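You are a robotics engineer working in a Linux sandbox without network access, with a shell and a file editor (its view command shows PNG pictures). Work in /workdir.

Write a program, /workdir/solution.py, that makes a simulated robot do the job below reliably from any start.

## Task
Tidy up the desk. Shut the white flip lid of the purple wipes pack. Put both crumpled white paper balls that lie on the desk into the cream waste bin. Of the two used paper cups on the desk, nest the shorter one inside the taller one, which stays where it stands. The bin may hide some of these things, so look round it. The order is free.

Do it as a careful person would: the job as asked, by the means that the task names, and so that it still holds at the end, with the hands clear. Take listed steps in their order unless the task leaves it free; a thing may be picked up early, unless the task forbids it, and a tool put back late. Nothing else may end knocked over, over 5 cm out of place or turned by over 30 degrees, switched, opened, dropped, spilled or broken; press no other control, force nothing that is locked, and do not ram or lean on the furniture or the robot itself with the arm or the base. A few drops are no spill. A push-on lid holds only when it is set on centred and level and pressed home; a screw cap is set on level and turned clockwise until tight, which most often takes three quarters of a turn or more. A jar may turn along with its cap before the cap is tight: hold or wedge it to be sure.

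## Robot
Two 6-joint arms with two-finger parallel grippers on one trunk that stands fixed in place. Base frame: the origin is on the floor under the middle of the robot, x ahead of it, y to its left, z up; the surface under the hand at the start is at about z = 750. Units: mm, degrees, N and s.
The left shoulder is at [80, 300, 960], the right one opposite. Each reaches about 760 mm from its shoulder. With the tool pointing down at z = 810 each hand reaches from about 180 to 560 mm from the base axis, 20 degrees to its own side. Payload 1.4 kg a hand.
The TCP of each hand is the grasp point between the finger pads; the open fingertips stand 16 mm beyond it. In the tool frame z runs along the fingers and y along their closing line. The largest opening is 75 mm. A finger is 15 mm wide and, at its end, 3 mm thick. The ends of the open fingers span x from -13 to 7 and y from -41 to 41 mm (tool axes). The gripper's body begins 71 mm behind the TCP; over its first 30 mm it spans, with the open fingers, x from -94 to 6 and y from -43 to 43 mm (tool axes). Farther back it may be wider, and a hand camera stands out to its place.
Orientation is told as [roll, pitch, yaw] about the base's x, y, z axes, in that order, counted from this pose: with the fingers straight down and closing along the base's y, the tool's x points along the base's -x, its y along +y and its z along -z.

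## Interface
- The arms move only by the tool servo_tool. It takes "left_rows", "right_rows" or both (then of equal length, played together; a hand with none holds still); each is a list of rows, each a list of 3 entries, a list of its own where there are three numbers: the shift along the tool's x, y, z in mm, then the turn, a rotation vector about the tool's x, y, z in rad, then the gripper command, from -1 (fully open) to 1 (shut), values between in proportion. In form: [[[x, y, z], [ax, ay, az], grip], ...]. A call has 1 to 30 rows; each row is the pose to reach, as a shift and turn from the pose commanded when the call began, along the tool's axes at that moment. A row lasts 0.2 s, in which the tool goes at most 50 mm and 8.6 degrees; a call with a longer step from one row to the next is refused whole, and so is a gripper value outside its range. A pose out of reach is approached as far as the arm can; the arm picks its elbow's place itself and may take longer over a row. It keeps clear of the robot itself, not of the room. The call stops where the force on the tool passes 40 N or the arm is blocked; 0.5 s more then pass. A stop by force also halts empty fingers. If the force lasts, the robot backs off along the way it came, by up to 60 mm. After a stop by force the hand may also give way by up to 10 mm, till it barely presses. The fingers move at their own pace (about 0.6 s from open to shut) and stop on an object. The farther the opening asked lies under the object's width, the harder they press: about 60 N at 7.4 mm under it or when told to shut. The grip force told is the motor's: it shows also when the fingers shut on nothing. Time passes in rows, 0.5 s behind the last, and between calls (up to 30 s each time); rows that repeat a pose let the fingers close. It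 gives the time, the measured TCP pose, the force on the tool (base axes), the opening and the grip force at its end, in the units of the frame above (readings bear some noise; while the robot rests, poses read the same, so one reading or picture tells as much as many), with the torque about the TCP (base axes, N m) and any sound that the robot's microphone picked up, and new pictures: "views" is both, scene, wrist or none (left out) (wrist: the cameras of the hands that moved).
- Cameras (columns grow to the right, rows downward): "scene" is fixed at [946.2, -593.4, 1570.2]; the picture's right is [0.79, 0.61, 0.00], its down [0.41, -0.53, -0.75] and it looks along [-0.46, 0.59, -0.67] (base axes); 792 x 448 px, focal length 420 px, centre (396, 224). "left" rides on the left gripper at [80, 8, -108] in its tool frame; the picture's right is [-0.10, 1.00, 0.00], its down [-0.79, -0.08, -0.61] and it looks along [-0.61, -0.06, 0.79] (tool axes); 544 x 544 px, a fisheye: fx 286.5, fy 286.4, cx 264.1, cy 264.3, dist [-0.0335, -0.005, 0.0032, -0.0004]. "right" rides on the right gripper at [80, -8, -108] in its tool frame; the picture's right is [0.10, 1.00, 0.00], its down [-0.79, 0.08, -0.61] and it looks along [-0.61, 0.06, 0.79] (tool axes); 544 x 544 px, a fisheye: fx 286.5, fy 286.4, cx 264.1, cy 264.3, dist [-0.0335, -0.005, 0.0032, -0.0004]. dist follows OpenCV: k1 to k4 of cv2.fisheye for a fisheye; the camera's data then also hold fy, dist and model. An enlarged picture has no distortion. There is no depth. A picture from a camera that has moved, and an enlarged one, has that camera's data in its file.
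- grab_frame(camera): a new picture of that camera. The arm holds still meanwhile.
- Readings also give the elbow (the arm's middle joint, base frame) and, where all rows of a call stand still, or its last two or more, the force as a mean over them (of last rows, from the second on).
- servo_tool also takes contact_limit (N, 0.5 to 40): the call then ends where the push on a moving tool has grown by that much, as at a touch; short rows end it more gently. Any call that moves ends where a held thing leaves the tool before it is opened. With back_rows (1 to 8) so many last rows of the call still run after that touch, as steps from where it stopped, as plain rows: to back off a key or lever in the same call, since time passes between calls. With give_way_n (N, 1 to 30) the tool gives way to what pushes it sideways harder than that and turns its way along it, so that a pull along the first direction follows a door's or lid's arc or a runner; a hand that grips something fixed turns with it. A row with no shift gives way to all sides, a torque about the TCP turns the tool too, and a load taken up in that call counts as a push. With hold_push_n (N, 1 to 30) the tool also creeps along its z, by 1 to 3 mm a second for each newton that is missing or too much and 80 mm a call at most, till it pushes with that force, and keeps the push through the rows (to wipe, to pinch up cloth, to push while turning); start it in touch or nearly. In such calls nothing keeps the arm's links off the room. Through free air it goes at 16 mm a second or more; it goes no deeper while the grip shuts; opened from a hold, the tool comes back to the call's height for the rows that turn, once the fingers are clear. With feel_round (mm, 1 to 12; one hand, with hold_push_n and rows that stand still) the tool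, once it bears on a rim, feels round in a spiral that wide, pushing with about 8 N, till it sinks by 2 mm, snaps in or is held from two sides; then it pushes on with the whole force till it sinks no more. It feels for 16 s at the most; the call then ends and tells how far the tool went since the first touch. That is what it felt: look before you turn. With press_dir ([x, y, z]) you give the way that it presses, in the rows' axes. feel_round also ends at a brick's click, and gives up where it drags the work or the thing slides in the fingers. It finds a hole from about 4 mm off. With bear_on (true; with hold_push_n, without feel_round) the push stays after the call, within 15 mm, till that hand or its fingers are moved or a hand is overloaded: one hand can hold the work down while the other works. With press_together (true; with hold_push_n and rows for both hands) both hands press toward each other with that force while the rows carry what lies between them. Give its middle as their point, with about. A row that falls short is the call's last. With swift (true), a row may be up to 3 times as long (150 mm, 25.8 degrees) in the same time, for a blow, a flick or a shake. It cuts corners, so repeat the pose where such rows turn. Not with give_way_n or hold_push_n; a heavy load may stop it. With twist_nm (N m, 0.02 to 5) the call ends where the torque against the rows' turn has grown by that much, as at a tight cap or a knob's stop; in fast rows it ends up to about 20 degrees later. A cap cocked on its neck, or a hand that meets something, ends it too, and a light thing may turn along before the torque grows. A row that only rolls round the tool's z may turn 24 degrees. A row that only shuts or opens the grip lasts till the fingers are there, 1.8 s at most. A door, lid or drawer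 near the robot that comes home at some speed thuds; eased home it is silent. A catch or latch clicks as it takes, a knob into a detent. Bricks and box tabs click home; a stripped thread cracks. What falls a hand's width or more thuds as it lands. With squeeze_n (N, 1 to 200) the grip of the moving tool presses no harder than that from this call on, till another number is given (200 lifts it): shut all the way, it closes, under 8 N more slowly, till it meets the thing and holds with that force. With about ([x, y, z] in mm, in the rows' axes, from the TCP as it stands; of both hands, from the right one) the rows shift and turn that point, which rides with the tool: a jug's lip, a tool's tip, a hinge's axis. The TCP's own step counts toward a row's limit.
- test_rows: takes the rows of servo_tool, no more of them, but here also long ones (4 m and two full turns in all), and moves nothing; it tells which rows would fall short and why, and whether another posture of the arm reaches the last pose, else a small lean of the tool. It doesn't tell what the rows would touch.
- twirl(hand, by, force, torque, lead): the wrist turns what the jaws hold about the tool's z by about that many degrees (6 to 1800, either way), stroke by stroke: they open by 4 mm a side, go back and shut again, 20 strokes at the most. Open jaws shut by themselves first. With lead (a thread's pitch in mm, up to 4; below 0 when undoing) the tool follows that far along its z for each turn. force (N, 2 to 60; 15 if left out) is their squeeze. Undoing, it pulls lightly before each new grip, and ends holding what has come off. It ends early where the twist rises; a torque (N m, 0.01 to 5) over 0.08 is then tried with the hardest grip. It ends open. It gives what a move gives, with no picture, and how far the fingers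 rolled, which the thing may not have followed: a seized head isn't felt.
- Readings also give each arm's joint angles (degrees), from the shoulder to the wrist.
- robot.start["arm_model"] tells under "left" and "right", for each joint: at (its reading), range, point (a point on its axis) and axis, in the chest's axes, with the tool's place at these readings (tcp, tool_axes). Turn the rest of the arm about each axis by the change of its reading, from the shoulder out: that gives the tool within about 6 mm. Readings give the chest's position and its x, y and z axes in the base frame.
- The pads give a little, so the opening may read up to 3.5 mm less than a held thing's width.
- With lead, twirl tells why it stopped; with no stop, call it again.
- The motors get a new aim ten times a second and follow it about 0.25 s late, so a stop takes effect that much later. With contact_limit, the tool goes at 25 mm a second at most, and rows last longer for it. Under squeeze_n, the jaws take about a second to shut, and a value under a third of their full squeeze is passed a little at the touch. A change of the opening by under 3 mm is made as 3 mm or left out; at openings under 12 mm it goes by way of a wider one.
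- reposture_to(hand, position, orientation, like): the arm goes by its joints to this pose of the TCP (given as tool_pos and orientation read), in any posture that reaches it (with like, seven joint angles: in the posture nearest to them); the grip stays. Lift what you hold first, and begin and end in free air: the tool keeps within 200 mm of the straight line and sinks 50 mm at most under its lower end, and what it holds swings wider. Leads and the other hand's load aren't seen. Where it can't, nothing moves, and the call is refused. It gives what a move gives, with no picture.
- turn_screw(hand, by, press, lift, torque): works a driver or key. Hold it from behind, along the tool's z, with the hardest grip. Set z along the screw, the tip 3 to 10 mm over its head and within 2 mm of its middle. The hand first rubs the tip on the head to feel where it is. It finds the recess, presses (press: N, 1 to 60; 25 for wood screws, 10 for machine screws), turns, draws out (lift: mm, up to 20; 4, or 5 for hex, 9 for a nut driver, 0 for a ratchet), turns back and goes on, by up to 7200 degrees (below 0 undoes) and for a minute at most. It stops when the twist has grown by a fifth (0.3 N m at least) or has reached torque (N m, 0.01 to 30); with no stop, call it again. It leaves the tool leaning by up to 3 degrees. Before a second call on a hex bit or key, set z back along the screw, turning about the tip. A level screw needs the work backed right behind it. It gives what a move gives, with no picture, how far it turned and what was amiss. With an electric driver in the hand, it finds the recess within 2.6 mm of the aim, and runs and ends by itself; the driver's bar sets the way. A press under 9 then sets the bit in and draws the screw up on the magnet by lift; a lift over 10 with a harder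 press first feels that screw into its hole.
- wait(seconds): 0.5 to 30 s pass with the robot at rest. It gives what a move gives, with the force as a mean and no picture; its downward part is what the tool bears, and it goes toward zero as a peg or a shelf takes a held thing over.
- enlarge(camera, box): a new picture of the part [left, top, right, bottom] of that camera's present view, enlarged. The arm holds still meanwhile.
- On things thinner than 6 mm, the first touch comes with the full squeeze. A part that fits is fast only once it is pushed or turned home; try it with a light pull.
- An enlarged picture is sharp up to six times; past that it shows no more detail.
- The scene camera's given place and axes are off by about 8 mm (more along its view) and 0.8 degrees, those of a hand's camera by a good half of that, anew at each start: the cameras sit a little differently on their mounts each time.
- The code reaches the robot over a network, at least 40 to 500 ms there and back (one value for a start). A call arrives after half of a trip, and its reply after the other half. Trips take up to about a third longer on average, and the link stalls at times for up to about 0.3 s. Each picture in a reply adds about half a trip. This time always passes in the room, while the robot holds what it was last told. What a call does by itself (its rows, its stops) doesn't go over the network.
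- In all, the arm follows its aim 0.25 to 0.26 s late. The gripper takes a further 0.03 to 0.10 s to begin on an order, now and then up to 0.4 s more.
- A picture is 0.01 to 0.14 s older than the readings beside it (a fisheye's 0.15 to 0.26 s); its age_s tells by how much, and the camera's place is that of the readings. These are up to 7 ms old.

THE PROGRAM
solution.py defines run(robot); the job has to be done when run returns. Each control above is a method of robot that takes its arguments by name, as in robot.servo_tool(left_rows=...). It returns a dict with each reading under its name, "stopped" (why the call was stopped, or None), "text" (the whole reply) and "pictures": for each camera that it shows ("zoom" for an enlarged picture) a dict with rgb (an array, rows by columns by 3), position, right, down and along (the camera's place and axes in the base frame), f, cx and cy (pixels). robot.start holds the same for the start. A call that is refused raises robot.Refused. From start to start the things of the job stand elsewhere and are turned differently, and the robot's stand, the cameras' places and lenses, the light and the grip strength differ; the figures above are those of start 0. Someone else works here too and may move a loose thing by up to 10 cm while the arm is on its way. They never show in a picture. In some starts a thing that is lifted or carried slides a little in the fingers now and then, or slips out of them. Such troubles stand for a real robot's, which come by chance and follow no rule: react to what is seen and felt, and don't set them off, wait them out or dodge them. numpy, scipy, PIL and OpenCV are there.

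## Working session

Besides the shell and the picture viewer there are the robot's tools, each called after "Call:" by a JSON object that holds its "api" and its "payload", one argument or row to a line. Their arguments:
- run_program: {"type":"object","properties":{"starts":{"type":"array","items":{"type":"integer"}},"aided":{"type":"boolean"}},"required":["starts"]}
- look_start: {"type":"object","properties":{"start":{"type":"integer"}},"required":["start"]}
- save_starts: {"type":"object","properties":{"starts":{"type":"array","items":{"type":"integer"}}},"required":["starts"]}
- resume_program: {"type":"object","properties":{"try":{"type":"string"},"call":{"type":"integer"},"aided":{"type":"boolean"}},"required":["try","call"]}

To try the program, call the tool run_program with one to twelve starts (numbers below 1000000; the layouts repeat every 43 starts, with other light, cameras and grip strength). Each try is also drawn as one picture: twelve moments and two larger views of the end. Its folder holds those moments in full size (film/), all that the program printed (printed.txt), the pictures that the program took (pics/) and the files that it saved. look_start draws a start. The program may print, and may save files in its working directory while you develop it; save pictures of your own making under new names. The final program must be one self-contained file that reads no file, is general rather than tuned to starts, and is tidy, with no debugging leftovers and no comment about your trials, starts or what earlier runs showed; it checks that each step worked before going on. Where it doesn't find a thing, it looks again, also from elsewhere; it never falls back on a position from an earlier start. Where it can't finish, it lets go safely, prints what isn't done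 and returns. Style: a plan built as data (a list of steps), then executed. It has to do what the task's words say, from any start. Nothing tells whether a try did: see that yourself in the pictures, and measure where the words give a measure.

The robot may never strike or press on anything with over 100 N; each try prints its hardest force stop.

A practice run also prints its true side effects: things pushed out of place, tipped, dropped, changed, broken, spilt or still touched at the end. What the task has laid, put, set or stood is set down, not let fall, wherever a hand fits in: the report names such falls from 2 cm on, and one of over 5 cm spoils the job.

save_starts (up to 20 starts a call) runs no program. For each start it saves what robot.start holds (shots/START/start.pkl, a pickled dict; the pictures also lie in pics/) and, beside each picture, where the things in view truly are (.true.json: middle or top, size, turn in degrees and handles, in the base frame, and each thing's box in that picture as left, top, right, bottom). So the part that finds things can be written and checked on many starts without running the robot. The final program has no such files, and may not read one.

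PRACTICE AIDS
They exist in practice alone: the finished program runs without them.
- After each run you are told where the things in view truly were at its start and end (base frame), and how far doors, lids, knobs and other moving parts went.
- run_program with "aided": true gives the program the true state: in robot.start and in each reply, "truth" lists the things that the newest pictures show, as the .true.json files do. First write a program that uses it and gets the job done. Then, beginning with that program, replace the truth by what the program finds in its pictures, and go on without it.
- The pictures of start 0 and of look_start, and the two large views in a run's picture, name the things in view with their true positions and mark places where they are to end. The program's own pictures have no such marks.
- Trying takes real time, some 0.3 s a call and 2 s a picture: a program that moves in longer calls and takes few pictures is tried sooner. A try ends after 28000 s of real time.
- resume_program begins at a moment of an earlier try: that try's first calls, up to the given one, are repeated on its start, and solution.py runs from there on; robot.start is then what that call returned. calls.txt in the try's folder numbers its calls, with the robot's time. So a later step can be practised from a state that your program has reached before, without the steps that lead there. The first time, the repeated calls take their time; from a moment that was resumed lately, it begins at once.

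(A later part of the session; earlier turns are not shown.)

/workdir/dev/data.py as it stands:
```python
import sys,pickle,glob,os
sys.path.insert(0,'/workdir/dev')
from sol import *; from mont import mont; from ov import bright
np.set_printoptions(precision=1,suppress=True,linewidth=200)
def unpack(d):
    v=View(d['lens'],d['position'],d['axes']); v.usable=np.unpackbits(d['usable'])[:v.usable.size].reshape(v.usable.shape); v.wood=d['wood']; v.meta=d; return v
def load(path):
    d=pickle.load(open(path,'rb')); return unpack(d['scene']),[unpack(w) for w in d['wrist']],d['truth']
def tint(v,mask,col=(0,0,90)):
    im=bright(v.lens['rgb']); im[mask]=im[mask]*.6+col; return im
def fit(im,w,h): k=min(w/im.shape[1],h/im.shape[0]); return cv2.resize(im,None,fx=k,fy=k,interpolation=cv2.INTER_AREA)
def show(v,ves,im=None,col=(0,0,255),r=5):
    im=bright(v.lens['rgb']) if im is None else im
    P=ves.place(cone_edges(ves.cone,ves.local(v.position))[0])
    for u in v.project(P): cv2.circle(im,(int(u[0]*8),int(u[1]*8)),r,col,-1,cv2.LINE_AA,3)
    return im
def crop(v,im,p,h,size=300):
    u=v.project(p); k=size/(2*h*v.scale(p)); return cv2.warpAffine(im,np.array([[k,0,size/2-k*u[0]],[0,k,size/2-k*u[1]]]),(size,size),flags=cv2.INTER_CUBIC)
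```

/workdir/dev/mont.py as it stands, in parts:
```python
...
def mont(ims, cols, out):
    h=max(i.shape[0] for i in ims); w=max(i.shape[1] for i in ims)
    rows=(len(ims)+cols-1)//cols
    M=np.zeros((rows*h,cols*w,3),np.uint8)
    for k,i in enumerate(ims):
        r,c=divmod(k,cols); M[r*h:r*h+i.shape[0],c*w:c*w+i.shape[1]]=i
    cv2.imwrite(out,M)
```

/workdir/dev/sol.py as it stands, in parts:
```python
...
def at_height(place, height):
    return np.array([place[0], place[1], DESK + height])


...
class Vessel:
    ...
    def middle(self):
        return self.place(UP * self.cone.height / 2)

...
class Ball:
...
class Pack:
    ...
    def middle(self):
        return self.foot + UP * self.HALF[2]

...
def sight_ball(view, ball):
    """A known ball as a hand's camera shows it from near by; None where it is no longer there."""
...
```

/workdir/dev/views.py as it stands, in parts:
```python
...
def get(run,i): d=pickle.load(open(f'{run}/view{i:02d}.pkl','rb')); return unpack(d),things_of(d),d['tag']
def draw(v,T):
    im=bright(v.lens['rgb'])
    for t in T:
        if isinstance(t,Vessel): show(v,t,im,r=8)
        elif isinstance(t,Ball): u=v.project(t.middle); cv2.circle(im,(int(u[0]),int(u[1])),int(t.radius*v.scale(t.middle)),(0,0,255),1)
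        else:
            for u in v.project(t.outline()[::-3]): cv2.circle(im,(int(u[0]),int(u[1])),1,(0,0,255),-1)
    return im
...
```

```bash
cd /workdir; grep -n -B22 -A14 "FAILED" runs/035_start27/out.txt | cut -c1-200; echo ------; grep -n -B8 -A22 "FAILED" runs/035_start28/out.txt | cut -c1-200
```

```text
60-pack [600. 156. 750.] 358.0 0.47 [600.5 155.  750. ] 360.0 0.54
61-[view 18 survey]
62-survey [] ('Vessel', array([436.4, -47.9, 877.5])) ('Vessel', array([ 352.6, -340.4,  799. ])) ('Vessel', array([ 619.8, -104.7,  807.5])) ('Pack', array([600.5, 155. , 784. ]))
63-== shut the lid of the wipes pack 12
64-lid left -5.0 27.5 22.7
65-look left True [-0.1  0.2 -0.1] [ -0.    0.   -0.6  -0.5  -0.4  -1.3   0.3   0.4   0.3  -7.9 -10.2   0.3   0.4  -1.9] [ 0.3 47.3 56.8 49.  -2.3  6.2]
66-[view 19 look]
67-lid seen [-3.   0.5  0. ] -1.0 0.41 [-3.  6.  0.] 0.0 0.23
68-[view 20 lid]
69-[view 21 lid]
70-press 14 [ 0.2 -0.   1. ] [-0.3 -1.4 -2.1] [4.4, -1.3, 5.7] None True
71-[view 22 lid]
72-== look over the desk
73-cups (array([622. , -96.1, 750. ]), 0.72, 0.98) (array([ 352.6, -340.4,  750. ]), 0.96, 0.52)
74-[view 23 survey]
75-survey [] ('Vessel', array([436.3, -47.5, 877.5])) ('Vessel', array([ 352.6, -340.4,  799. ])) ('Vessel', array([ 619.8, -104.7,  807.5])) ('Pack', array([597.5, 155.5, 784. ]))
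76-== nest the short cup in the tall one 12
77-nest plan right 38 -52.5 72.0 0 12.92 16.46
78-nest plan right 33 -52.5 74.0 0 13.35 17.25
79-nest plan right 28 -52.5 74.0 0 13.49 17.25
80-nest plan right 22 -52.5 74.0 0 13.77 17.25
81-trouble the right arm was held up: it lags behind
82:FAILED nest the short cup in the tall one the right arm was held up: it lags behind
83-== look over the desk
84-  anchor [-0.1  0.   0.   0.   0.   0. ]
85-cups (array([622. , -96.1, 750. ]), 0.7, 0.98) (array([ 352.6, -340.4,  750. ]), 0.96, 0.54)
86-[view 24 survey]
87-survey [] ('Vessel', array([436.4, -47.4, 877.5])) ('Vessel', array([ 352.6, -340.4,  799. ])) ('Vessel', array([ 619.8, -104.6,  807.5])) ('Pack', array([597.5, 155.5, 784. ]))
88-== nest the short cup in the tall one 12
89-nest plan right 38 -52.5 72.0 0 12.96 16.48
90-nest plan right 33 -52.5 74.0 0 13.35 17.26
91-nest plan right 28 -52.5 74.0 0 13.49 17.26
92-nest plan right 22 -52.5 74.0 0 13.77 17.26
93-look right True [-1.4 -2.6  0.7] [-0.3 -0.3  0.7  0.7  1.2  3.6  0.3  0.3  0.5 -7.8 -8.1  0.6 -0.6 -1.6] [ 41.9  18.8 146.7  23.2 -72.5  97.5]
94-[view 25 look]
95-[view 26 cup]
96-cup 98.0 [ 350.5 -340.7  750.9] [-2.  -0.2  0.9] [-0.1  0.1  0. ] 0.89
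------
44-ball grip right [491.4 172.1 765.2] -7 27.0 45.0 0.0 21.61
45-ball grip right [491.4 172.1 765.2] -14 18.0 45.0 0.0 24.77
46-look left True [-1.1  1.   0.3] [  0.1  -0.3   0.1  -0.5  -0.7   2.    0.2   0.3   0.6   8.  -19.1   0.7   0.2  -1.7] [-13.9  40.6  80.9  49.8   1.7  -6.6]
47-[view 12 look]
48-paper [ 7 14] 1539 1.0 [3.1 3.7] -0.85
49-[view 13 ball]
50-seen [20.5  2.3  0. ] 13.96
51-trouble a paper ball has moved
52:FAILED put the other paper ball into the bin a paper ball has moved
53-== look over the desk
54-cups (array([ 699.1, -117.4,  750. ]), 0.66, 0.96) (array([ 546.2, -300.5,  750. ]), 0.94, 0.85)
55-pack [664. 146. 750.] 0.0 0.69 [666. 145. 750.] 1.0 0.56
56-[view 14 survey]
57-survey [] ('Vessel', array([518.6, -43.3, 877.5])) ('Vessel', array([ 546.2, -300.5,  799. ])) ('Vessel', array([ 707.6, -125.8,  807.5])) ('Pack', array([666., 145., 784.])) ('Ball', array([511.8,
58-== shut the lid of the wipes pack 12
59-lid left -10.0 37.5 23.4
60-look left True [ 0.3  0.7 -0.8] [  0.2  -0.1  -0.1  -0.6  -0.8   2.2   0.3   0.4  -0.    7.8 -18.2   1.    0.3  -1.8] [ 1.4 48.2 59.7 35.2 -6.3  7. ]
61-[view 15 look]
62-lid seen [-6.5  3.   0. ] -3.0 0.42 [-6.  3.  0.] 3.0 0.32
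63-[view 16 lid]
64-[view 17 lid]
65-press 14 [ 0.3 -0.1  1. ] [ 3.1 -1.2  5.5] [3.8, -0.6, 4.2] None False
66-press 26 [ 0.4 -0.1  1. ] [ 4.3 -0.5 -2. ] [-1.4, -0.5, 5.4] None True
67-[view 18 lid]
68-== look over the desk
69-cups (array([ 699.1, -117.4,  750. ]), 0.66, 0.95) (array([ 546.2, -300.5,  750. ]), 0.94, 0.85)
70-[view 19 survey]
71-survey [] ('Vessel', array([518.6, -43.3, 877.5])) ('Vessel', array([ 546.2, -300.5,  799. ])) ('Vessel', array([ 707.6, -125.8,  807.5])) ('Pack', array([659.5, 148. , 784. ])) ('Ball', array([511
72-== nest the short cup in the tall one 12
73-nest plan right 38 0.0 68.0 0 27.9 14.72
74-nest plan right 33 0.0 68.0 0 27.78 14.72
```

```bash
cd /workdir; sed -n 1,50p runs/035_start28/out.txt | cut -c1-330; sed -n 57p runs/035_start28/out.txt; sed -n 100,130p runs/035_start28/out.txt | cut -c1-250; ls runs/035_start27; tail -n +1 runs/035_start27/calls.txt | cut -c1-160 | sed -n 84,104p
```

```text
== look over the desk
  anchor [0. 0. 0. 0. 0. 0.]
  anchor [ 0.   0.   0.   0.  -0.1  0. ]
cups (array([ 699. , -117.4,  750. ]), 0.63, 0.96) (array([ 546.2, -300.5,  750. ]), 0.94, 0.84)
pack [666. 144. 750.] 2.0 0.69 [666. 145. 750.] 1.0 0.56
[view 0 survey]
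[view 1 round]
[view 2 round]
[view 3 round]
[view 4 round]
survey [] ('Vessel', array([518.4, -43.4, 877.5])) ('Vessel', array([ 546.2, -300.5,  799. ])) ('Vessel', array([ 707.6, -125.8,  807.5])) ('Pack', array([666., 145., 784.])) ('Ball', array([ 723.2, -318.3,  771.8])) ('Ball', array([491.4, 172.1, 765.2]))
== put a paper ball into the bin 12
ball grip right [ 723.2 -318.3  771.8] 0 18.0 49.0 0.0 24.07
ball grip right [ 723.2 -318.3  771.8] -7 18.0 45.0 0.0 28.7
ball grip right [ 723.2 -318.3  771.8] -14 18.0 45.0 0.0 32.47
ball grip left [491.4 172.1 765.2] 0 -18.0 53.0 0.0 13.55
ball grip left [491.4 172.1 765.2] -7 -9.0 9.0 0.0 22.94
ball grip left [491.4 172.1 765.2] -14 -18.0 5.0 -15.0 24.9
ball grip right [491.4 172.1 765.2] 0 36.0 49.0 0.0 12.59
ball grip right [491.4 172.1 765.2] -7 27.0 45.0 0.0 21.63
ball grip right [491.4 172.1 765.2] -14 18.0 45.0 0.0 27.62
look right True [-1.9  1.   1.6] [ -0.3  -0.5  -0.2  -0.2  -0.1  -2.7   0.2   0.4   0.5   3.9 -20.1  -0.4   0.   -1. ] [ -5.1  55.6  70.7   7.6  17.6 -13.1]
[view 5 look]
paper [-1 -4] 2333 0.96 [3.2 4.3] -0.29
[view 6 ball]
seen [-1.3 -1.5  0. ] 25.78
[view 7 at]
gripped 38.0
[view 8 lifted]
drop 30.0 35.0 50.0 10.0 32.82
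again 255.0 [517.9 -43.2 750. ] [-0.4  0.2  0. ] 0.83
[view 9 again]
[view 10 dropped]
== look over the desk
cups (array([ 699.2, -117.5,  750. ]), 0.66, 0.96) (array([ 546.2, -300.5,  750. ]), 0.94, 0.84)
pack [666. 144. 750.] 2.0 0.69 [666. 145. 750.] 1.0 0.56
[view 11 survey]
survey [] ('Vessel', array([518.5, -43.2, 877.5])) ('Vessel', array([ 546.2, -300.5,  799. ])) ('Vessel', array([ 707.5, -125.8,  807.5])) ('Pack', array([666., 145., 784.])) ('Ball', array([491.4, 172.1, 765.2]))
== put the other paper ball into the bin 12
ball grip left [491.4 172.1 765.2] 0 -18.0 53.0 0.0 13.55
ball grip left [491.4 172.1 765.2] -7 -9.0 9.0 0.0 22.94
ball grip left [491.4 172.1 765.2] -14 -18.0 5.0 -15.0 24.9
ball grip right [491.4 172.1 765.2] 0 36.0 49.0 0.0 12.56
ball grip right [491.4 172.1 765.2] -7 27.0 45.0 0.0 21.61
ball grip right [491.4 172.1 765.2] -14 18.0 45.0 0.0 24.77
look left True [-1.1  1.   0.3] [  0.1  -0.3   0.1  -0.5  -0.7   2.    0.2   0.3   0.6   8.  -19.1   0.7   0.2  -1.7] [-13.9  40.6  80.9  49.8   1.7  -6.6]
[view 12 look]
paper [ 7 14] 1539 1.0 [3.1 3.7] -0.85
[view 13 ball]
seen [20.5  2.3  0. ] 13.96
survey [] ('Vessel', array([518.6, -43.3, 877.5])) ('Vessel', array([ 546.2, -300.5,  799. ])) ('Vessel', array([ 707.6, -125.8,  807.5])) ('Pack', array([666., 145., 784.])) ('Ball', array([511.8, 174.4, 765.2]))
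placing 57.5 -1.0 0 13.36 60.38
[view 30 held]
held 0.9 [ 0.1 -0.1  0.1] [ 0.   0.4 -0. ] 0.86 61.8
[view 31 cup]
cup 115.0 [ 707.3 -123.6  751.5] [-0.   1.6  1.5] [0.5 0.3 0. ] 0.88
[view 32 cup]
cup 115.0 [ 707.2 -123.6  750.8] [-0.2  0.  -0.8] [0.6 0.2 0. ] 0.86
  over [ 0.1  0.6 -2.1] 57.5 14.79
[view 33 cup]
cup 115.0 [ 708.7 -126.   750.1] [ 1.3 -2.4 -0.7] [0.5 0.  0. ] 0.88
  over [-0.7  3.3  0.8] 60.5 14.9
[view 34 cup]
cup 115.0 [ 709.6 -126.   750. ] [ 0.9  0.3 -0.1] [0.2 0.  0. ] 0.86
  over [-0.9 -1.6 -5. ] 61.5 16.24
[view 35 cup]
cup 115.0 [ 708.8 -126.4  748.7] [-1.  -0.7 -1.3] [ 0.5 -0.2  0. ] 0.84
  over [ 1.3 -0.2 -4.5] 61.5 18.65
[view 36 stack]
stack [ 707.4 -128.6  750. ] [0.63, 0.66, 0.66, 0.74, 0.94, 0.93, 0.78, 0.34]
[view 37 survey]
survey [] ('Vessel', array([518.6, -43.4, 877.5])) ('Vessel', array([ 707.4, -128.6,  822. ])) ('Pack', array([659.5, 148. , 784. ])) ('Ball', array([511.8, 174.4, 765.2]))
== put the other paper ball into the bin 12
ball grip left [511.8 174.4 765.2] 0 -18.0 53.0 0.0 13.52
ball grip left [511.8 174.4 765.2] -7 -9.0 29.0 0.0 21.73
ball grip left [511.8 174.4 765.2] -14 -9.0 25.0 0.0 24.81
ball grip right [511.8 174.4 765.2] 0 27.0 49.0 0.0 12.52
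ball grip right [511.8 174.4 765.2] -7 18.0 53.0 0.0 17.91
ball grip right [511.8 174.4 765.2] -14 18.0 53.0 0.0 24.48
ball grip left [511.8 174.4 765.2] 0 -18.0 53.0 0.0 13.52
ball grip left [511.8 174.4 765.2] -7 -9.0 29.0 0.0 21.73
ball grip left [511.8 174.4 765.2] -14 -9.0 25.0 0.0 24.81
calls.txt
film
film.png
out.txt
pics
printed.txt
solution.py
view00.pkl
view01.pkl
view02.pkl
view03.pkl
view04.pkl
view05.pkl
view06.pkl
view07.pkl
view08.pkl
view09.pkl
view10.pkl
view11.pkl
view12.pkl
view13.pkl
view14.pkl
view15.pkl
view16.pkl
view17.pkl
view18.pkl
view19.pkl
view20.pkl
view21.pkl
view22.pkl
view23.pkl
view24.pkl
view25.pkl
view26.pkl
view27.pkl
view28.pkl
view29.pkl
view30.pkl
view31.pkl
view32.pkl
view33.pkl
view34.pkl
view35.pkl
view36.pkl
view37.pkl
view38.pkl
84 140.0 s grab_frame
85 143.0 s servo_tool
86 145.4 s servo_tool
87 147.2 s servo_tool
88 148.9 s servo_tool
89 149.0 s grab_frame
90 151.7 s servo_tool
91 154.4 s servo_tool
92 154.5 s grab_frame
93 157.1 s servo_tool
94 162.9 s servo_tool
95 163.0 s enlarge
96 163.2 s enlarge
97 163.5 s enlarge
98 163.7 s enlarge
99 163.9 s enlarge
100 164.1 s enlarge
101 166.8 s servo_tool
102 169.9 s servo_tool
103 171.0 s servo_tool
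104 172.2 s servo_tool
```

```bash
cd /workdir; cat src/30_find.py
```

```text
# ---------------------------------------------------------------- finding things

def peaks(score, apart, count, least):
    """The cells of the highest peaks of a score map."""
    score, found = score.astype(np.float32), []
    while len(found) < count and score.max() > least:
        i, j = np.unravel_index(score.argmax(), score.shape)
        found.append(np.array([i, j]))
        cv2.circle(score, (int(j), int(i)), int(apart), least - 1.0, -1)
    return found


def work_area_cells(step):
    return tuple(((WORK_AREA[1] - WORK_AREA[0]) / step).astype(int))


def cone_edges(cone, eye):
    """What an eye (in the cone's own axes) sees of it: points, tangents, and which lie on the rim's crest."""
    toward, away = bearing(eye), norm(eye[:2])
    taper = (cone.wall - cone.foot) / cone.height
    points, tangents = [np.zeros((0, 3))], [np.zeros((0, 3))]

    def arc(angles, radius, height):
        points.append(heading(angles) * radius + UP * height)
        tangents.append(heading(angles + 90))

    from_above = eye[2] - cone.height > 0.15 * away
    if from_above:
        arc(np.arange(0, 360, 9), cone.rim, cone.height - cone.bead / 2)
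    else:
        arc(toward + span(64, 8), cone.rim + cone.bead / 3, cone.height)
    grazing = (cone.foot + taper * eye[2]) / away
    if grazing < 0.8:
        half = np.degrees(np.arccos(grazing))
        heights = np.linspace(0.08, 0.82 if from_above else 0.94, 14 if from_above else 22)[:, None] * cone.height
        for side in (-1, 1):
            outward = heading(toward + side * half)
            points.append(outward * (cone.foot + taper * heights) + UP * heights)
            tangents.append(np.tile(unit(UP + taper * outward), (len(heights), 1)))
        arc(toward + (0 if eye[2] > 0 else 180) + np.linspace(-0.75, 0.75, 14) * half, cone.foot, 0)
    points, tangents = np.concatenate(points), np.concatenate(tangents)
    return points, tangents, (np.arange(len(points)) < 40) & from_above


def edge_strength(view, pixels, normals, crest, width):
    """How clearly the picture shows a bright line (crest) or a step of light or warmth at these pixels."""
    across = normals * np.where(crest, width, 1.3)[..., None]
    here, inner, outer = (sample(view.light, pixels + k * across) for k in (0, -1, 1))
    warmth = sample(view.colour[..., 0], pixels + across) - sample(view.colour[..., 0], pixels - across)
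    line = np.minimum(here - inner, here - outer) + 0.5 * (2 * here - inner - outer)
    return np.where(crest, line, np.hypot(inner - outer, 1.5 * warmth))


def fit_vessel(view, guess, doubt, search=True):
    """Fit a vessel to its edges in the view.  Gives the vessel and the share of its edges that were found.

    doubt tells how far the guess may be off along its own x, y, z and in its lean about x, y."""
    cone, doubt = guess.cone, np.asarray(doubt, float)
    free, waist = doubt > 0, UP * cone.height / 2

    def placed(change):
        full = np.zeros(5)
        full[free] = change
        lean = guess.lean @ turn([full[3], full[4], 0])
        return Vessel(cone, guess.middle + guess.lean @ full[:3] - lean @ waist, lean, guess.oval)

    def edges(vessel):
        local, tangents, crest = cone_edges(cone, vessel.local(view.position))
        points = vessel.place(local)
        along = unit(view.project(vessel.place(local + 0.1 * tangents)) - view.project(points))
        return local, points, along[:, ::-1] * [1, -1], crest, np.maximum(1.9 * cone.bead * view.scale(points), 1.6)

    change = np.zeros(free.sum())
    if search:
        _, points, normals, crest, width = edges(guess)
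        shifts = grid(*[span(reach, max(1.5 / view.scale(guess.middle), reach / 12)) for reach in doubt[:3]])
        pixels = view.project(points + (shifts @ guess.lean.T)[:, None])
        strength = np.sqrt(edge_strength(view, pixels, normals, crest, width).clip(0, 0.5))
        change[:free[:3].sum()] = shifts[np.where(view.shows(pixels), strength, 0.3).sum(1).argmax()][free[:3]]

    for reach in (9, 6, 4, 3, 3) if free[3:].any() else (4, 3, 3):
        local, points, normals, crest, width = edges(placed(change))
        offsets = span(reach, 0.2)
        pixels = view.project(points)[:, None] + offsets[:, None] * normals[:, None]
        strength = edge_strength(view, pixels, normals[:, None], crest[:, None], width[:, None])
        best, seen = strength.argmax(1), view.shows(pixels).all(1)
        keep = seen & (strength.max(1) > 0.08) & (best > 0) & (best < len(offsets) - 1)
        found = pixels[np.arange(len(best)), best]

        def misfit(trial):
            gaps = ((view.project(placed(trial).place(local)) - found) * normals).sum(1)
            return np.r_[gaps[keep], trial / doubt[free]]

        fit = least_squares(misfit, change, loss="cauchy", f_scale=0.7)
        change = fit.x
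    slack = 0.8 + 0.3 * cone.bead * view.scale(guess.middle)
    return placed(change), (np.abs(fit.fun[:-len(change)]) < slack).sum() / max(seen.sum(), 28)


def fit_standing(view, guess, doubt):
    """Fit a vessel that stands on the desk, though the view may show everything a little too large or small."""
    rough, _ = fit_vessel(view, guess, [doubt, doubt, 0, 0, 0])
    vessel, share = fit_vessel(view, rough, [0.012 * norm(view.position - rough.foot)] * 3 + [0, 0], search=False)
    return Vessel(guess.cone, view.on_plane(view.project(vessel.foot), 0)), share


def rim_candidates(view, cone, count):
    """Standing vessels whose rim, a bright ring, seems to show in the view."""
    step = cone.bead
    margin, inner = int(cone.rim / step) + 5, work_area_cells(step)
    plane = (WORK_AREA[0] - margin * step, np.add(inner, 2 * margin), cone.height, step)
    light = view.from_above(blur(view.light, 0.4 * step * view.scale(at_height(WORK_AREA.mean(0), 0))), *plane)
    known = view.from_above(view.usable, *plane) > 0.99
    score = np.zeros(inner, np.float32)
    for outward in heading(np.arange(0, 360, 7.5))[:, :2]:
        corners = [margin + np.round(outward * (cone.rim / step + k)).astype(int) for k in (-2.6, 0, 2.6)]
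        parts = [np.s_[i:i + inner[0], j:j + inner[1]] for i, j in corners]
        inside, crest, outside = (light[part] for part in parts)
        score += np.minimum(crest - inside, crest - outside).clip(-0.04, 0.1) * (known[parts[0]] & known[parts[2]]) / 48
    return [Vessel(cone, at_height(WORK_AREA[0] + step * cell, 0)) for cell in peaks(score, cone.rim / step, count, 0.008)]


def share_inside(view, thing, wanted):
    inside = (view.outline_mask(thing.outline()) & view.usable) > 0
    return wanted[inside].mean() if inside.any() else 0.0


def find_bin(view):
    """The cream bin, or None."""
    cream = (view.colour[..., 1] > 0.025) & (view.colour[..., 0] > -0.25)
    fits = [fit_standing(view, guess, 16) for guess in rim_candidates(view, BIN, 4)]
    fits = [fit for fit in fits if fit[1] > 0.35 and share_inside(view, fit[0], cream) > 0.6]
    return max(fits, key=lambda fit: fit[1])[0] if fits else None


def find_cups(view, cones):
    """For each standing cup in the view, its fits as each of these cones; the clearest cup comes first."""
    cups = []
    for guess in rim_candidates(view, SHORT_CUP._replace(height=np.mean([cone.height for cone in cones])), 5):
        rim = view.project(guess.foot + UP * guess.cone.height)
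        fits = [fit_standing(view, Vessel(cone, at_height(view.on_plane(rim, cone.height), 0)), 7) for cone in cones]
        if max(share for _, share in fits) > (0.75 if view.fisheye else 0.6) and view.scale(guess.middle) > 0.7:
            cups.append(fits)
    return sorted(cups, key=lambda fits: -max(share for _, share in fits))


def facing(view, place, reach, layers):
    """Two axes across the line of sight at that place, and those layers of the view on a square there."""
    ray = unit(place - view.position)
    sideways = unit(np.cross(UP, ray))
    axes = np.array([sideways, np.cross(ray, sideways)])
    pixels = view.project(place + grid(span(reach, 1), span(reach, 1)) @ axes).reshape(2 * reach + 1, -1, 2)
    return axes, [sample(layer.astype(np.float32), pixels) for layer in layers]


def fit_paper(view, near):
    """The round patch of crumpled paper with bare desk round it by that place, as a ball at the same distance, or None."""
    reach, half = 72, 48
    axes, (seen, white, bare, creased) = facing(view, near, reach, (view.usable, view.white, view.bare, view.creased))
    paper = seen * (white * np.minimum(creased / 0.012, 1) - bare)
    radial = norm(grid(span(half, 1), span(half, 1))).reshape(2 * half + 1, -1)
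    fits = []
    for radius in range(20, 39):
        kernel = 1.0 * (radial < radius) * (radial > radius - 12) - (radial >= radius) * (radial < radius + 7)
        score = cv2.matchTemplate(paper, kernel.astype(np.float32), cv2.TM_CCORR) / radius
        fits.append((score.max(), radius, np.unravel_index(score.argmax(), score.shape)))
    _, radius, (i, j) = max(fits)
    part = np.s_[i:i + len(radial), j:j + len(radial)]
    inside = (radial < radius - 3) & (seen[part] > 0.99)
    around = (radial > radius + 3) & (radial < radius + 10) & (seen[part] > 0.99)
    if inside.sum() < 0.4 * (radial < radius - 3).sum() or around.sum() < 400:
        return None
    alone = bare[part][around].mean()
    smooth_share = 50 if alone > 0.8 else 25  # a ball has a flat side, but so have the things next to it
    crumpled = np.percentile(creased[part][inside], smooth_share) * min(view.scale(near), 1.6)
    if crumpled < 0.019 or white[part][inside].mean() < 0.85 or alone < 0.55:
        return None
    return Ball(near + (np.array([i, j]) + half - reach) @ axes, radius)


def find_balls(view):
    """Crumpled white balls: round patches of paper colour, full of creases that run every way."""
    step, height = 2.0, 20.0
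    creases = np.minimum(view.creased, 0.03) * view.white * view.usable
    score = blur(view.from_above(creases, WORK_AREA[0], work_area_cells(step), height, step), 6)
    fits = [fit_paper(view, at_height(WORK_AREA[0] + step * cell, height)) for cell in peaks(score, 20, 14, 0.005)]
    balls = []
    for patch in filter(None, fits):
        middle = view.on_plane(view.project(patch.middle), BALL_HEIGHT * patch.radius)
        ball = Ball(middle, patch.radius * norm(middle - view.position) / norm(patch.middle - view.position))
        if ball.radius > 23 and view.scale(middle) > 0.75 and all(other.gap(middle) > 0 for other in balls):
            balls.append(ball)
    return balls


def sight_ball(view, ball):
    """A known ball as a hand's camera shows it from near by; None where it is no longer there."""
    reach, half, ray = 84, 50, unit(ball.middle - view.position)
    axes, (seen, white, creased) = facing(view, ball.middle, reach, (view.usable, view.white, view.creased))
    oval = 5 + ball.radius * np.array([1, np.hypot(ray[2], 0.75 * norm(ray[:2]))])
    radial = norm(grid(span(half, 1), span(half, 1)) / oval).reshape(2 * half + 1, -1)
    kernel = 1.0 * (radial < 1) - (radial >= 1) * (radial < 1.22)
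    score = cv2.matchTemplate(seen * (np.minimum(creased / 0.025, 1) - 0.55), kernel.astype(np.float32), cv2.TM_CCORR)
    i, j = np.unravel_index(blur(score, 3).argmax(), score.shape)
    inside = np.pad(radial < 0.8, [(i, len(score) - 1 - i), (j, len(score) - 1 - j)]) & (seen > 0.99)
    note("paper", np.array([i, j]) + half - reach, inside.sum(), white[inside].mean(), 100 * np.percentile(creased[inside], [25, 50]), ray[2])  #D
    if inside.sum() < 700 or white[inside].mean() < 0.55 or np.median(creased[inside]) < 0.016:
        return None
    aside, along = np.array([i, j]) + half - reach + [0, 3]  # its own shadow adds to the creases at its foot
    level = axes[1] * [1, 1, 0]
    return Ball(ball.middle + aside * axes[0] + 1.1 * along * level / (level @ level + 0.1), ball.radius)


def best_pack(pack, rate, *stages):
    """Shift and turn the pack to the place that rates best.  Each stage is a reach, a step and the turns to try."""
    for reach, step, turns in stages:
        shifts = grid(span(reach, step), span(reach, step), [0])
        scores = np.array([rate(Pack(pack.foot, pack.yaw + yaw), shifts) for yaw in turns])
        i, j = np.unravel_index(scores.argmax(), scores.shape)
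        pack = Pack(pack.foot + shifts[j], pack.yaw + turns[i])
    return pack, scores.max()


def find_pack(views):
    """The purple pack, or None.  The larger purple end and the open lid tell which way round it lies."""
    step = 4.0
    purple = sum(view.from_above(view.purple & view.usable, WORK_AREA[0], work_area_cells(step), 35, step) for view in views)
    found = peaks(blur(purple, 9), 25, 1, 0.04)
    if not found:
        return None

    def body(pack, shifts):
        return sum(body_evidence(view, pack, shifts) for view in views)

    def whole(pack, shifts):
        return body(pack, shifts) + sum(lid_evidence(view, pack, shifts) for view in views)

    guess = Pack(at_height(WORK_AREA[0] + step * found[0], 0), 0.0)
    rough, score = best_pack(guess, body, (110, 10, np.arange(0, 360, 12)), (12, 2, span(12, 2)))
    pack, _ = best_pack(rough, whole, (14, 2, np.r_[span(9, 3), span(9, 3) + 180]), (2, 0.5, span(3, 1)))
    evidence = max(lid_evidence(view, pack, np.zeros((1, 3)))[0] for view in views)
    note('pack', rough.foot, rough.yaw, score, pack.foot, pack.yaw, evidence)  #D
    if score < 0.3:
        return None
    return pack if evidence > 0.33 else rough


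def body_evidence(view, pack, shifts):
    """For each shift of the pack, how much the view speaks for its body: white, purple at one end, desk round it."""
    skin = pack.skin()
    ray = unit(pack.middle - view.position)
    hull = skin[cv2.convexHull(view.project(skin).astype(np.float32), returnPoints=False)[:, 0]]
    closed = np.r_[hull, hull[:1]]
    length = np.r_[0, np.cumsum(norm(np.diff(closed, axis=0)))]
    edge = np.stack([np.interp(np.linspace(0, length[-1], 48, endpoint=False), length, closed[:, k]) for k in range(3)], 1)
    outward = unit(np.cross(np.roll(edge, -1, 0) - np.roll(edge, 1, 0), ray))
    end = pack.place(grid([66, 78], span(30, 15), [50]))

    def mean(layer, points):
        return sample(layer, view.project(points + shifts[:, None]), order=0).mean(1)

    wrapper, usable = view.white & ~view.bare, view.usable > 0
    inside = usable * (0.6 * wrapper - 0.2 - view.bare)
    outside = usable * (0.4 * view.bare - 0.3 * wrapper - 0.7 * view.purple)
    return (mean(inside, np.r_[edge - 5 * outward, skin[::12]]) + mean(outside, edge + 7 * outward)
            + mean(usable * (0.3 * view.purple - 0.2), end))


def sight_pack(view, pack):
    """A known pack as a hand's camera shows it, best by its open lid; None where it is no longer there."""
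    by_lid, lid = best_pack(pack, partial(lid_evidence, view), (12, 1.5, span(6, 2)), (1.5, 0.5, span(2, 1)))
    by_body, body = best_pack(pack, partial(body_evidence, view), (30, 3, span(6, 3)))
    note("lid seen", by_lid.foot - pack.foot, by_lid.yaw - pack.yaw, lid, by_body.foot - pack.foot, by_body.yaw - pack.yaw, body)  #D
    if lid > 0.3:
        return by_lid
    return Pack((pack.foot + by_body.foot) / 2, pack.yaw) if body > 0.15 and norm(by_body.foot - pack.foot) < 22 else None


def lid_evidence(view, pack, shifts):
    """For each shift of the pack, how much the view speaks for its open lid: a clear edge round a paper-white face."""
    edge, face = pack.lid(), np.r_[pack.lid(-5)[::2], pack.lid(-12)[::2]]
    pixels = view.project(edge)
    along = unit(np.roll(pixels, 1, 0) - np.roll(pixels, -1, 0))
    pixels, face = view.project(edge + shifts[:, None]), view.project(face + shifts[:, None])
    slopes = np.stack([sample(slope, pixels) for slope in view.slopes], -1)
    across, lengthwise = np.abs((slopes * along[:, ::-1] * [1, -1]).sum(-1)), np.abs((slopes * along).sum(-1))
    clear = np.sqrt(((across - 1.5 * lengthwise) / 0.04).clip(0, 1))
    return ((clear - 0.4) * view.shows(pixels)).mean(1) - (view.shows(face) & ~sample(view.white, face, order=0)).mean(1)
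```

```bash
cd /workdir; sed -n 130,160p runs/035_start28/out.txt | cut -c1-200; cat dev/views.py; cd dev; S=0.9 python3 views.py ../runs/035_start28 4 13 39 40
```

```text
ball grip left [511.8 174.4 765.2] -14 -9.0 25.0 0.0 24.81
ball grip right [511.8 174.4 765.2] 0 27.0 49.0 0.0 12.52
ball grip right [511.8 174.4 765.2] -7 18.0 53.0 0.0 17.91
ball grip right [511.8 174.4 765.2] -14 18.0 53.0 0.0 24.48
look left True [ 0.7  0.  -1.2] [  0.1  -0.6  -0.4   0.   -0.7   2.1   0.4   0.5  -0.2   7.8 -18.7   0.    0.2  -1.6] [-14.   25.4 110.9  14.9   3.1  -6.2]
[view 38 look]
paper [11 -6] 1411 1.0 [3.8 4.6] -0.62
[view 39 ball]
seen [-1.9 11.6  0. ] 21.77
[view 40 at]
gripped 21.5
[view 41 lifted]
drop -40.0 40.0 50.0 10.0 28.23
again 255.0 [518.4 -43.3 750. ] [-0.2  0.   0. ] 0.7
[view 42 again]
[view 43 dropped]
== look over the desk
[view 44 survey]
survey [] ('Vessel', array([518.5, -43.5, 877.5])) ('Vessel', array([ 707.4, -128.6,  822. ])) ('Pack', array([659.5, 148. , 784. ]))
END [] 28.03
# views.py RUN [indices or tag] : montage of saved views with the fitted things
from data import *
import sol
def things_of(d):
    out=[]
    for n,k in d['things']:
        if 'cone' in k: k=dict(k,cone=Cone(*k['cone']))
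        out.append(getattr(sol,n)(**k))
    return out
def get(run,i): d=pickle.load(open(f'{run}/view{i:02d}.pkl','rb')); return unpack(d),things_of(d),d['tag']
def draw(v,T):
    im=bright(v.lens['rgb'])
    for t in T:
        if isinstance(t,Vessel): show(v,t,im,r=8)
        elif isinstance(t,Ball): u=v.project(t.middle); cv2.circle(im,(int(u[0]),int(u[1])),int(t.radius*v.scale(t.middle)),(0,0,255),1)
        else:
            for u in v.project(t.outline()[::-3]): cv2.circle(im,(int(u[0]),int(u[1])),1,(0,0,255),-1)
    return im
if __name__=='__main__':
    run=sys.argv[1]; S=int(os.environ.get('S',400)); n=len(glob.glob(run+'/view*.pkl')); ims=[]
    for i in range(n):
        v,T,tag=get(run,i)
        if sys.argv[2:] and str(i) not in sys.argv[2:] and tag not in sys.argv[2:]: continue
        im=fit(draw(v,T),S,S); cv2.putText(im,f'{i} {tag}',(4,18),0,.6,(0,255,255),2); ims.append(im)
    mont(ims,min(len(ims),1600//S),'/workdir/dev/a.png')Traceback (most recent call last):
  File "/workdir/dev/views.py", line 20, in <module>
    run=sys.argv[1]; S=int(os.environ.get('S',400)); n=len(glob.glob(run+'/view*.pkl')); ims=[]
                       ~~~^^^^^^^^^^^^^^^^^^^^^^^^^
ValueError: invalid literal for int() with base 10: '0.9'
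```

View /workdir/dev/a.png

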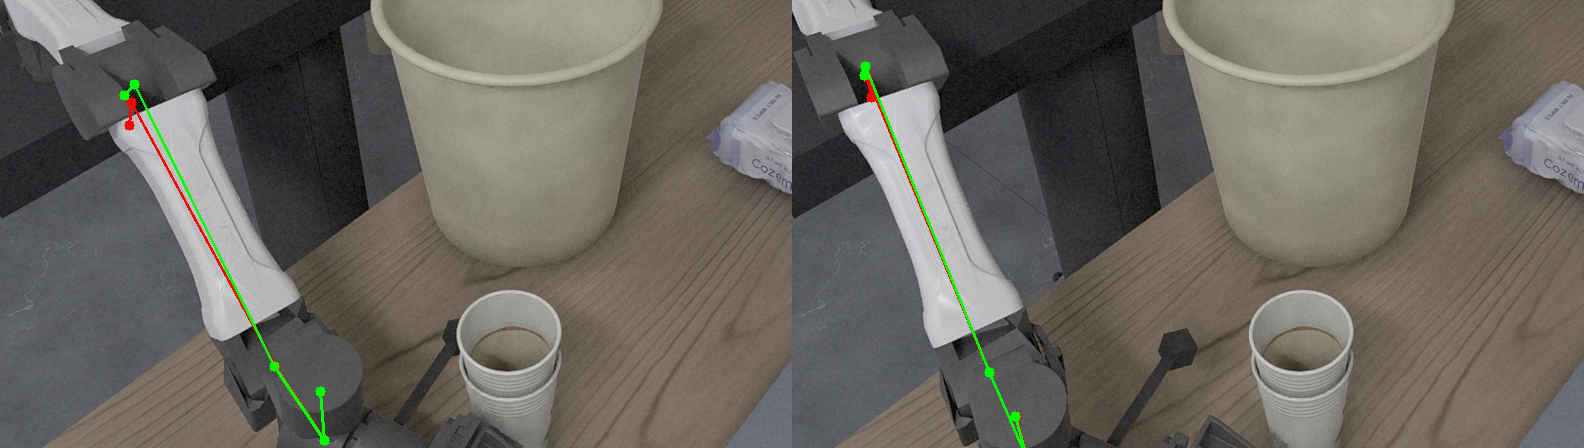

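```bash
cd /workdir/dev; S=520 python3 views.py ../runs/035_start28 4 13 39 40 41 3
```

```text
(no output)
```

View /workdir/dev/a.png

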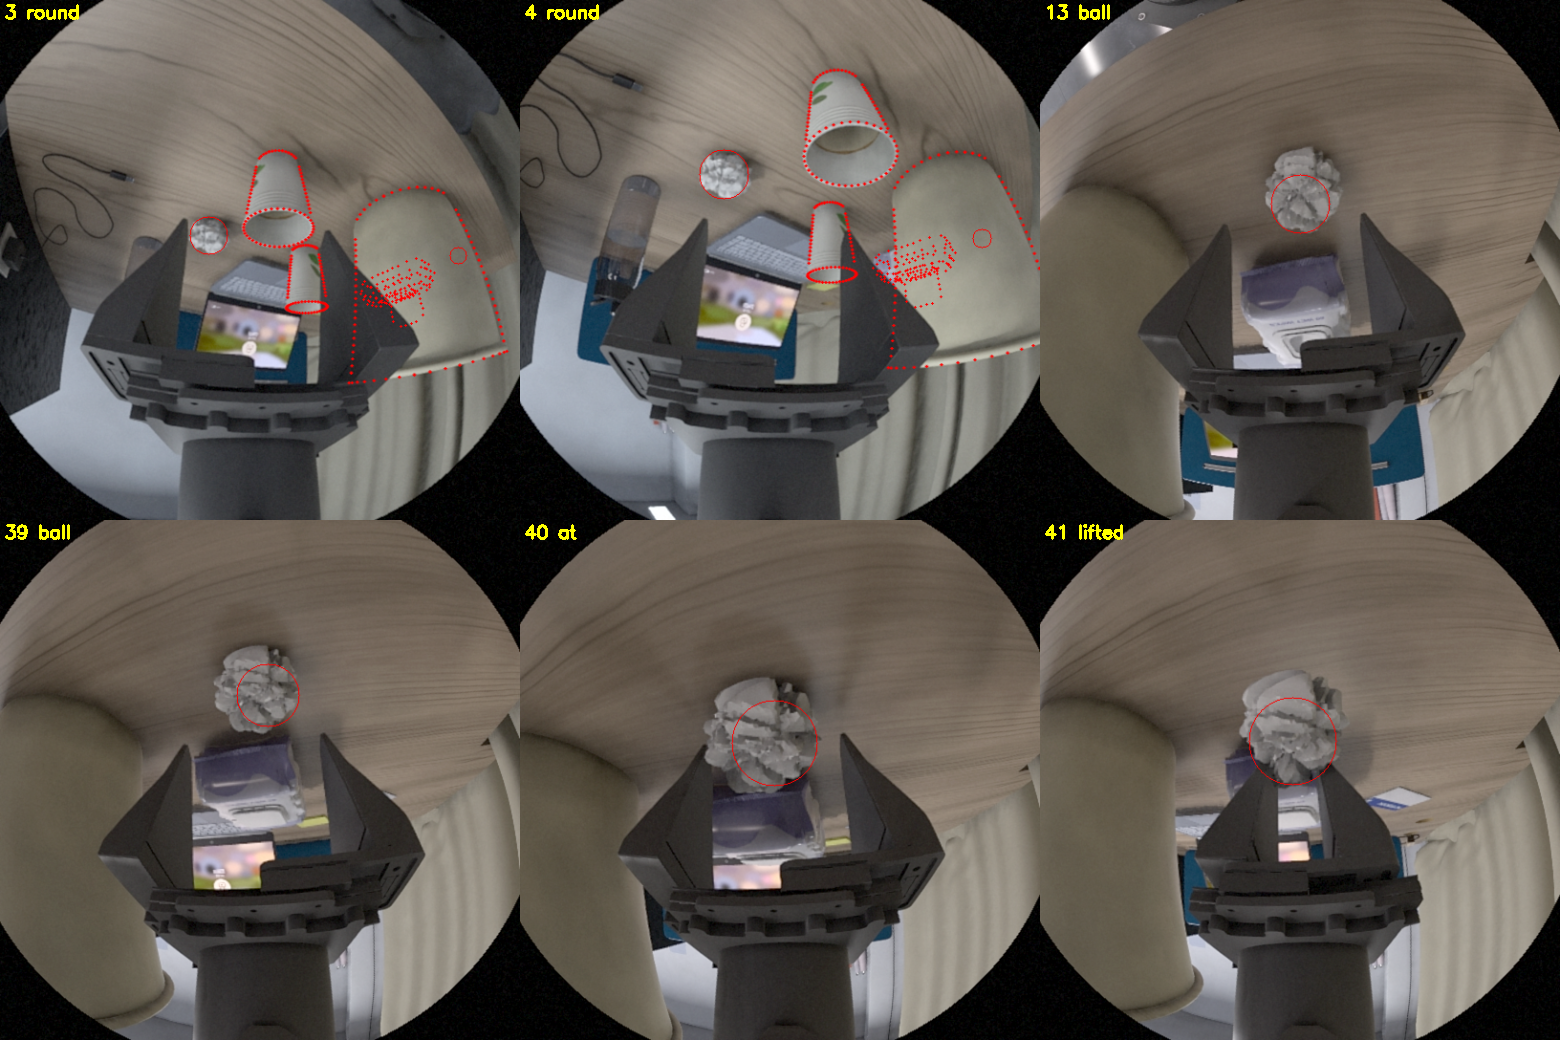

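```bash
cd /workdir/dev; cat data.py | head -60; cat > t40.py <<'EOF'
from views import *
import re
rows=[]
for run in sorted(glob.glob('../runs/0*_start*')):
    if not os.path.exists(run+'/out.txt'): continue
    for m in re.finditer(r'\[view (\d+) ball\]',open(run+'/out.txt').read()):
        try: v,T,tag=get(run,int(m[1]))
        except Exception as e: continue
        if T and isinstance(T[0],Ball): print(run[8:],m[1],T[0].middle.round(),round(float(T[0].radius),1),end=' | ')
EOF
python3 t40.py
```

```text
import sys,pickle,glob,os
sys.path.insert(0,'/workdir/dev')
from sol import *; from mont import mont; from ov import bright
np.set_printoptions(precision=1,suppress=True,linewidth=200)
def unpack(d):
    v=View(d['lens'],d['position'],d['axes']); v.usable=np.unpackbits(d['usable'])[:v.usable.size].reshape(v.usable.shape); v.wood=d['wood']; v.meta=d; return v
def load(path):
    d=pickle.load(open(path,'rb')); return unpack(d['scene']),[unpack(w) for w in d['wrist']],d['truth']
def tint(v,mask,col=(0,0,90)):
    im=bright(v.lens['rgb']); im[mask]=im[mask]*.6+col; return im
def fit(im,w,h): k=min(w/im.shape[1],h/im.shape[0]); return cv2.resize(im,None,fx=k,fy=k,interpolation=cv2.INTER_AREA)
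def show(v,ves,im=None,col=(0,0,255),r=5):
    im=bright(v.lens['rgb']) if im is None else im
    P=ves.place(cone_edges(ves.cone,ves.local(v.position))[0])
    for u in v.project(P): cv2.circle(im,(int(u[0]*8),int(u[1]*8)),r,col,-1,cv2.LINE_AA,3)
    return im
def crop(v,im,p,h,size=300):
    u=v.project(p); k=size/(2*h*v.scale(p)); return cv2.warpAffine(im,np.array([[k,0,size/2-k*u[0]],[0,k,size/2-k*u[1]]]),(size,size),flags=cv2.INTER_CUBIC)
015_start0 5 [494. 203. 768.] 31.0 | 015_start0 9 [496. 203. 768.] 31.0 | 015_start0 44 [497. 200. 769.] 31.0 | 015_start0 62 [497. 200. 768.] 31.0 | 015_start0 80 [498. 198. 768.] 31.0 | 015_start0 98 [500. 198. 769.] 31.0 | 015_start0 116 [501. 196. 768.] 31.0 | 015_start0 134 [501. 195. 769.] 31.0 | 015_start0 152 [499. 194. 768.] 31.0 | 015_start0 170 [500. 194. 768.] 31.0 | 015_start0 188 [501. 192. 768.] 31.0 | 015_start0 206 [499. 191. 768.] 31.0 | 015_start0 224 [499. 190. 768.] 31.0 | 015_start0 242 [500. 189. 768.] 31.0 | 015_start2 5 [490. 196. 768.] 30.0 | 015_start2 9 [492. 193. 769.] 30.0 | 015_start2 44 [491. 191. 767.] 31.0 | 015_start2 62 [492. 188. 768.] 31.0 | 015_start2 80 [492. 185. 766.] 30.0 | 015_start2 98 [497. 180. 767.] 30.0 | 015_start2 116 [496. 176. 767.] 30.0 | 015_start2 134 [498. 171. 767.] 30.0 | 015_start2 152 [498. 164. 767.] 30.0 | 015_start2 170 [498. 158. 768.] 30.0 | 015_start2 188 [497. 154. 768.] 31.0 | 015_start2 206 [493. 153. 767.] 31.0 | 015_start2 224 [493. 151. 767.] 30.0 | 015_start2 242 [497. 145. 769.] 29.0 | 016_start0 5 [494. 203. 768.] 31.0 | 016_start0 11 [ 727. -303.  772.] 33.0 | 016_start0 30 [ 727. -303.  772.] 33.0 | 016_start0 32 [ 727. -303.  772.] 33.0 | 016_start0 34 [ 727. -303.  772.] 33.0 | 016_start0 36 [ 726. -301.  770.] 33.0 | 016_start2 5 [490. 196. 768.] 30.0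 | 016_start2 11 [ 722. -306.  770.] 28.0 | 016_start2 30 [ 723. -307.  771.] 28.0 | 016_start2 32 [ 722. -306.  769.] 29.0 | 016_start4 5 [488. 151. 768.] 31.0 | 016_start4 11 [ 717. -352.  773.] 34.6 | 016_start4 30 [ 717. -352.  773.] 34.6 | 016_start4 42 [ 718. -362.  771.] 28.0 | 016_start4 54 [ 716. -361.  771.] 28.0 | 016_start4 66 [ 717. -361.  770.] 28.0 | 017_start10 5 [543. 252. 770.] 30.0 | 017_start10 28 [ 770. -262.  773.] 34.7 | 017_start11 5 [470. 230. 770.] 30.0 | 017_start11 11 [ 710. -277.  772.] 33.9 | 017_start12 5 [493. 213. 770.] 30.0 | 017_start12 11 [ 716. -288.  772.] 32.9 | 017_start13 5 [446. 143. 770.] 30.1 | 017_start13 11 [ 675. -365.  772.] 33.8 | 017_start14 5 [487. 218. 770.] 30.0 | 017_start14 11 [ 715. -279.  772.] 32.8 | 017_start15 5 [442. 253. 770.] 30.0 | 017_start15 11 [ 673. -246.  772.] 32.8 | 017_start3 5 [479. 176. 770.] 30.0 | 017_start3 28 [ 706. -322.  772.] 32.8 | 017_start5 5 [529. 259. 769.] 29.1 | 017_start5 11 [ 752. -239.  772.] 32.9 | 017_start6 5 [484. 222. 770.] 30.0 | 017_start6 28 [ 708. -281.  772.] 32.8 | 017_start7 5 [506. 177. 768.] 27.1 | 017_start7 11 [ 723. -313.  772.] 33.0 | 018_start12 5 [493. 213. 770.] 30.0 | 018_start12 11 [ 716. -288.  772.] 32.9 | 018_start16 5 [491. 208. 769.] 29.1 | 018_start16 11 [ 716. -292.  772.] 32.9 | 018_start18 5 [558. 192. 769.] 29.1 | 018_start18 28 [ 788. -314.  772.] 34.0 | 018_start19 5 [553. 256. 769.] 29.1 | 018_start19 28 [ 780. -250.  772.] 33.8 | 018_start20 5 [538. 261. 770.] 30.0 | 018_start20 28 [ 769. -246.  772.] 33.8 | 018_start21 5 [485. 142. 769.] 29.1 | 018_start21 30 [ 717. -361.  772.] 32.9 | 018_start22 5 [478. 151. 770.] 30.0 | 018_start22 28 [ 712. -360.  772.] 32.8 | 018_start5 5 [528. 259. 769.] 29.1 | 018_start5 11 [ 753. -240.  772.] 32.9 | 021_start1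 5 [489. 150. 770.] 30.0 | 021_start1 34 [ 674. -370.  772.] 33.0 | 021_start17 5 [548. 212. 770.] 30.0 | 021_start17 31 [ 744. -305.  772.] 32.9 | 021_start30 5 [530. 215. 769.] 29.1 | 021_start30 43 [ 716. -292.  771.] 31.9 | 021_start8 4 [494. 145. 769.] 29.0 | 021_start8 10 [ 723. -354.  772.] 32.9 | 021_start9 5 [543. 210. 769.] 29.1 | 029_start2 5 [492. 196. 769.] 29.0 | 029_start2 11 [ 719. -302.  772.] 32.9 | 029_start30 5 [529. 216. 769.] 29.1 | 029_start30 34 [ 717. -296.  771.] 31.8 | 029_start8 4 [495. 145. 769.] 29.0 | 029_start8 10 [ 723. -354.  772.] 32.9 | 029_start9 5 [543. 210. 769.] 29.1 | 035_start23 6 [485. 205. 770.] 30.0 | 035_start23 13 [ 706. -305.  772.] 33.8 | 035_start24 6 [444. 208. 769.] 29.0 | 035_start24 13 [ 676. -294.  772.] 32.9 | 035_start25 6 [482. 263. 770.] 30.0 | 035_start25 13 [ 710. -243.  772.] 32.9 | 035_start26 6 [478. 218. 770.] 30.0 | 035_start26 13 [ 712. -295.  772.] 33.9 | 035_start27 6 [ 660. -303.  772.] 33.0 | 035_start27 13 [433. 188. 768.] 27.9 | 035_start28 6 [ 722. -320.  772.] 32.9 | 035_start28 13 [512. 174. 765.] 23.3 | 035_start28 39 [510. 186. 765.] 23.3 | 035_start29 6 [ 732. -303.  772.] 32.9 | 035_start29 13 [508. 198. 769.] 29.1 | 035_start9 6 [543. 210. 769.] 29.1 | 035_start9 47 [ 731. -378.  772.] 34.1 | 
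```

```bash
cd /workdir/dev; cat > t41.py <<'EOF'
from views import *
import re
ims=[]
for run,i,guess in [('035_start28',13,[491.4,172.1]),('035_start28',39,[511.8,174.4]),('035_start29',13,None),('035_start27',13,None)]:
    v,T,tag=get('../runs/'+run,i)
    g=guess or T[0].middle[:2]
    out=[]
    for r in (23.3,26,28,30,33):
        b=sight_ball(v,Ball(at_height(g,0.66*r),r)); out.append(b)
        print(run,i,r,b and b.middle)
    ims.append(crop(v,draw(v,[out[2]]),out[2].middle,70,390))
mont(ims,4,'/workdir/dev/a.png')
EOF
python3 t41.py; grep -n "survey \[" ../runs/035_start29/out.txt | head -1; grep seen ../runs/035_start29/out.txt
```

```text
035_start28 13 23.3 [511.9 174.4 765.4]
035_start28 13 26 [506.4 175.7 767.2]
035_start28 13 28 [501.1 178.  768.5]
035_start28 13 30 [498.8 178.6 769.8]
035_start28 13 33 [496.6 179.1 771.8]
035_start28 39 23.3 [509.9 186.  765.4]
035_start28 39 26 [489.4 185.1 767.2]
035_start28 39 28 [491.5 181.6 768.5]
035_start28 39 30 [494.  180.1 769.8]
035_start28 39 33 [492.5 180.4 771.8]
035_start29 13 23.3 [520.1 193.5 765.4]
035_start29 13 26 [514.7 194.9 767.2]
035_start29 13 28 [509.3 196.3 768.5]
035_start29 13 30 [507.3 197.8 769.8]
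035_start29 13 33 [505.2 198.4 771.8]
035_start27 13 23.3 [444.5 183.7 765.4]
035_start27 13 26 [439.2 185.3 767.2]
035_start27 13 28 [434.1 187.8 768.5]
035_start27 13 30 [431.9 188.5 769.8]
035_start27 13 33 [430.  190.1 771.8]
11:survey [] ('Vessel', array([503.3, -78.9, 877.5])) ('Vessel', array([ 414.3, -309.7,  799. ])) ('Vessel', array([ 835.7, -276.5,  807.5])) ('Pack', array([677. , 163.5, 784. ])) ('Ball', array([507.1, 198.3, 769.1])) ('Ball', array([ 732.3, -304.5,  771.8]))
seen [-0.1  2.   0. ] 20.72
seen [0. 0. 0.] 17.25
lid seen [ 1. -2.  0.] -2.0 0.46 [ 9. -6.  0.] 6.0 0.26
```

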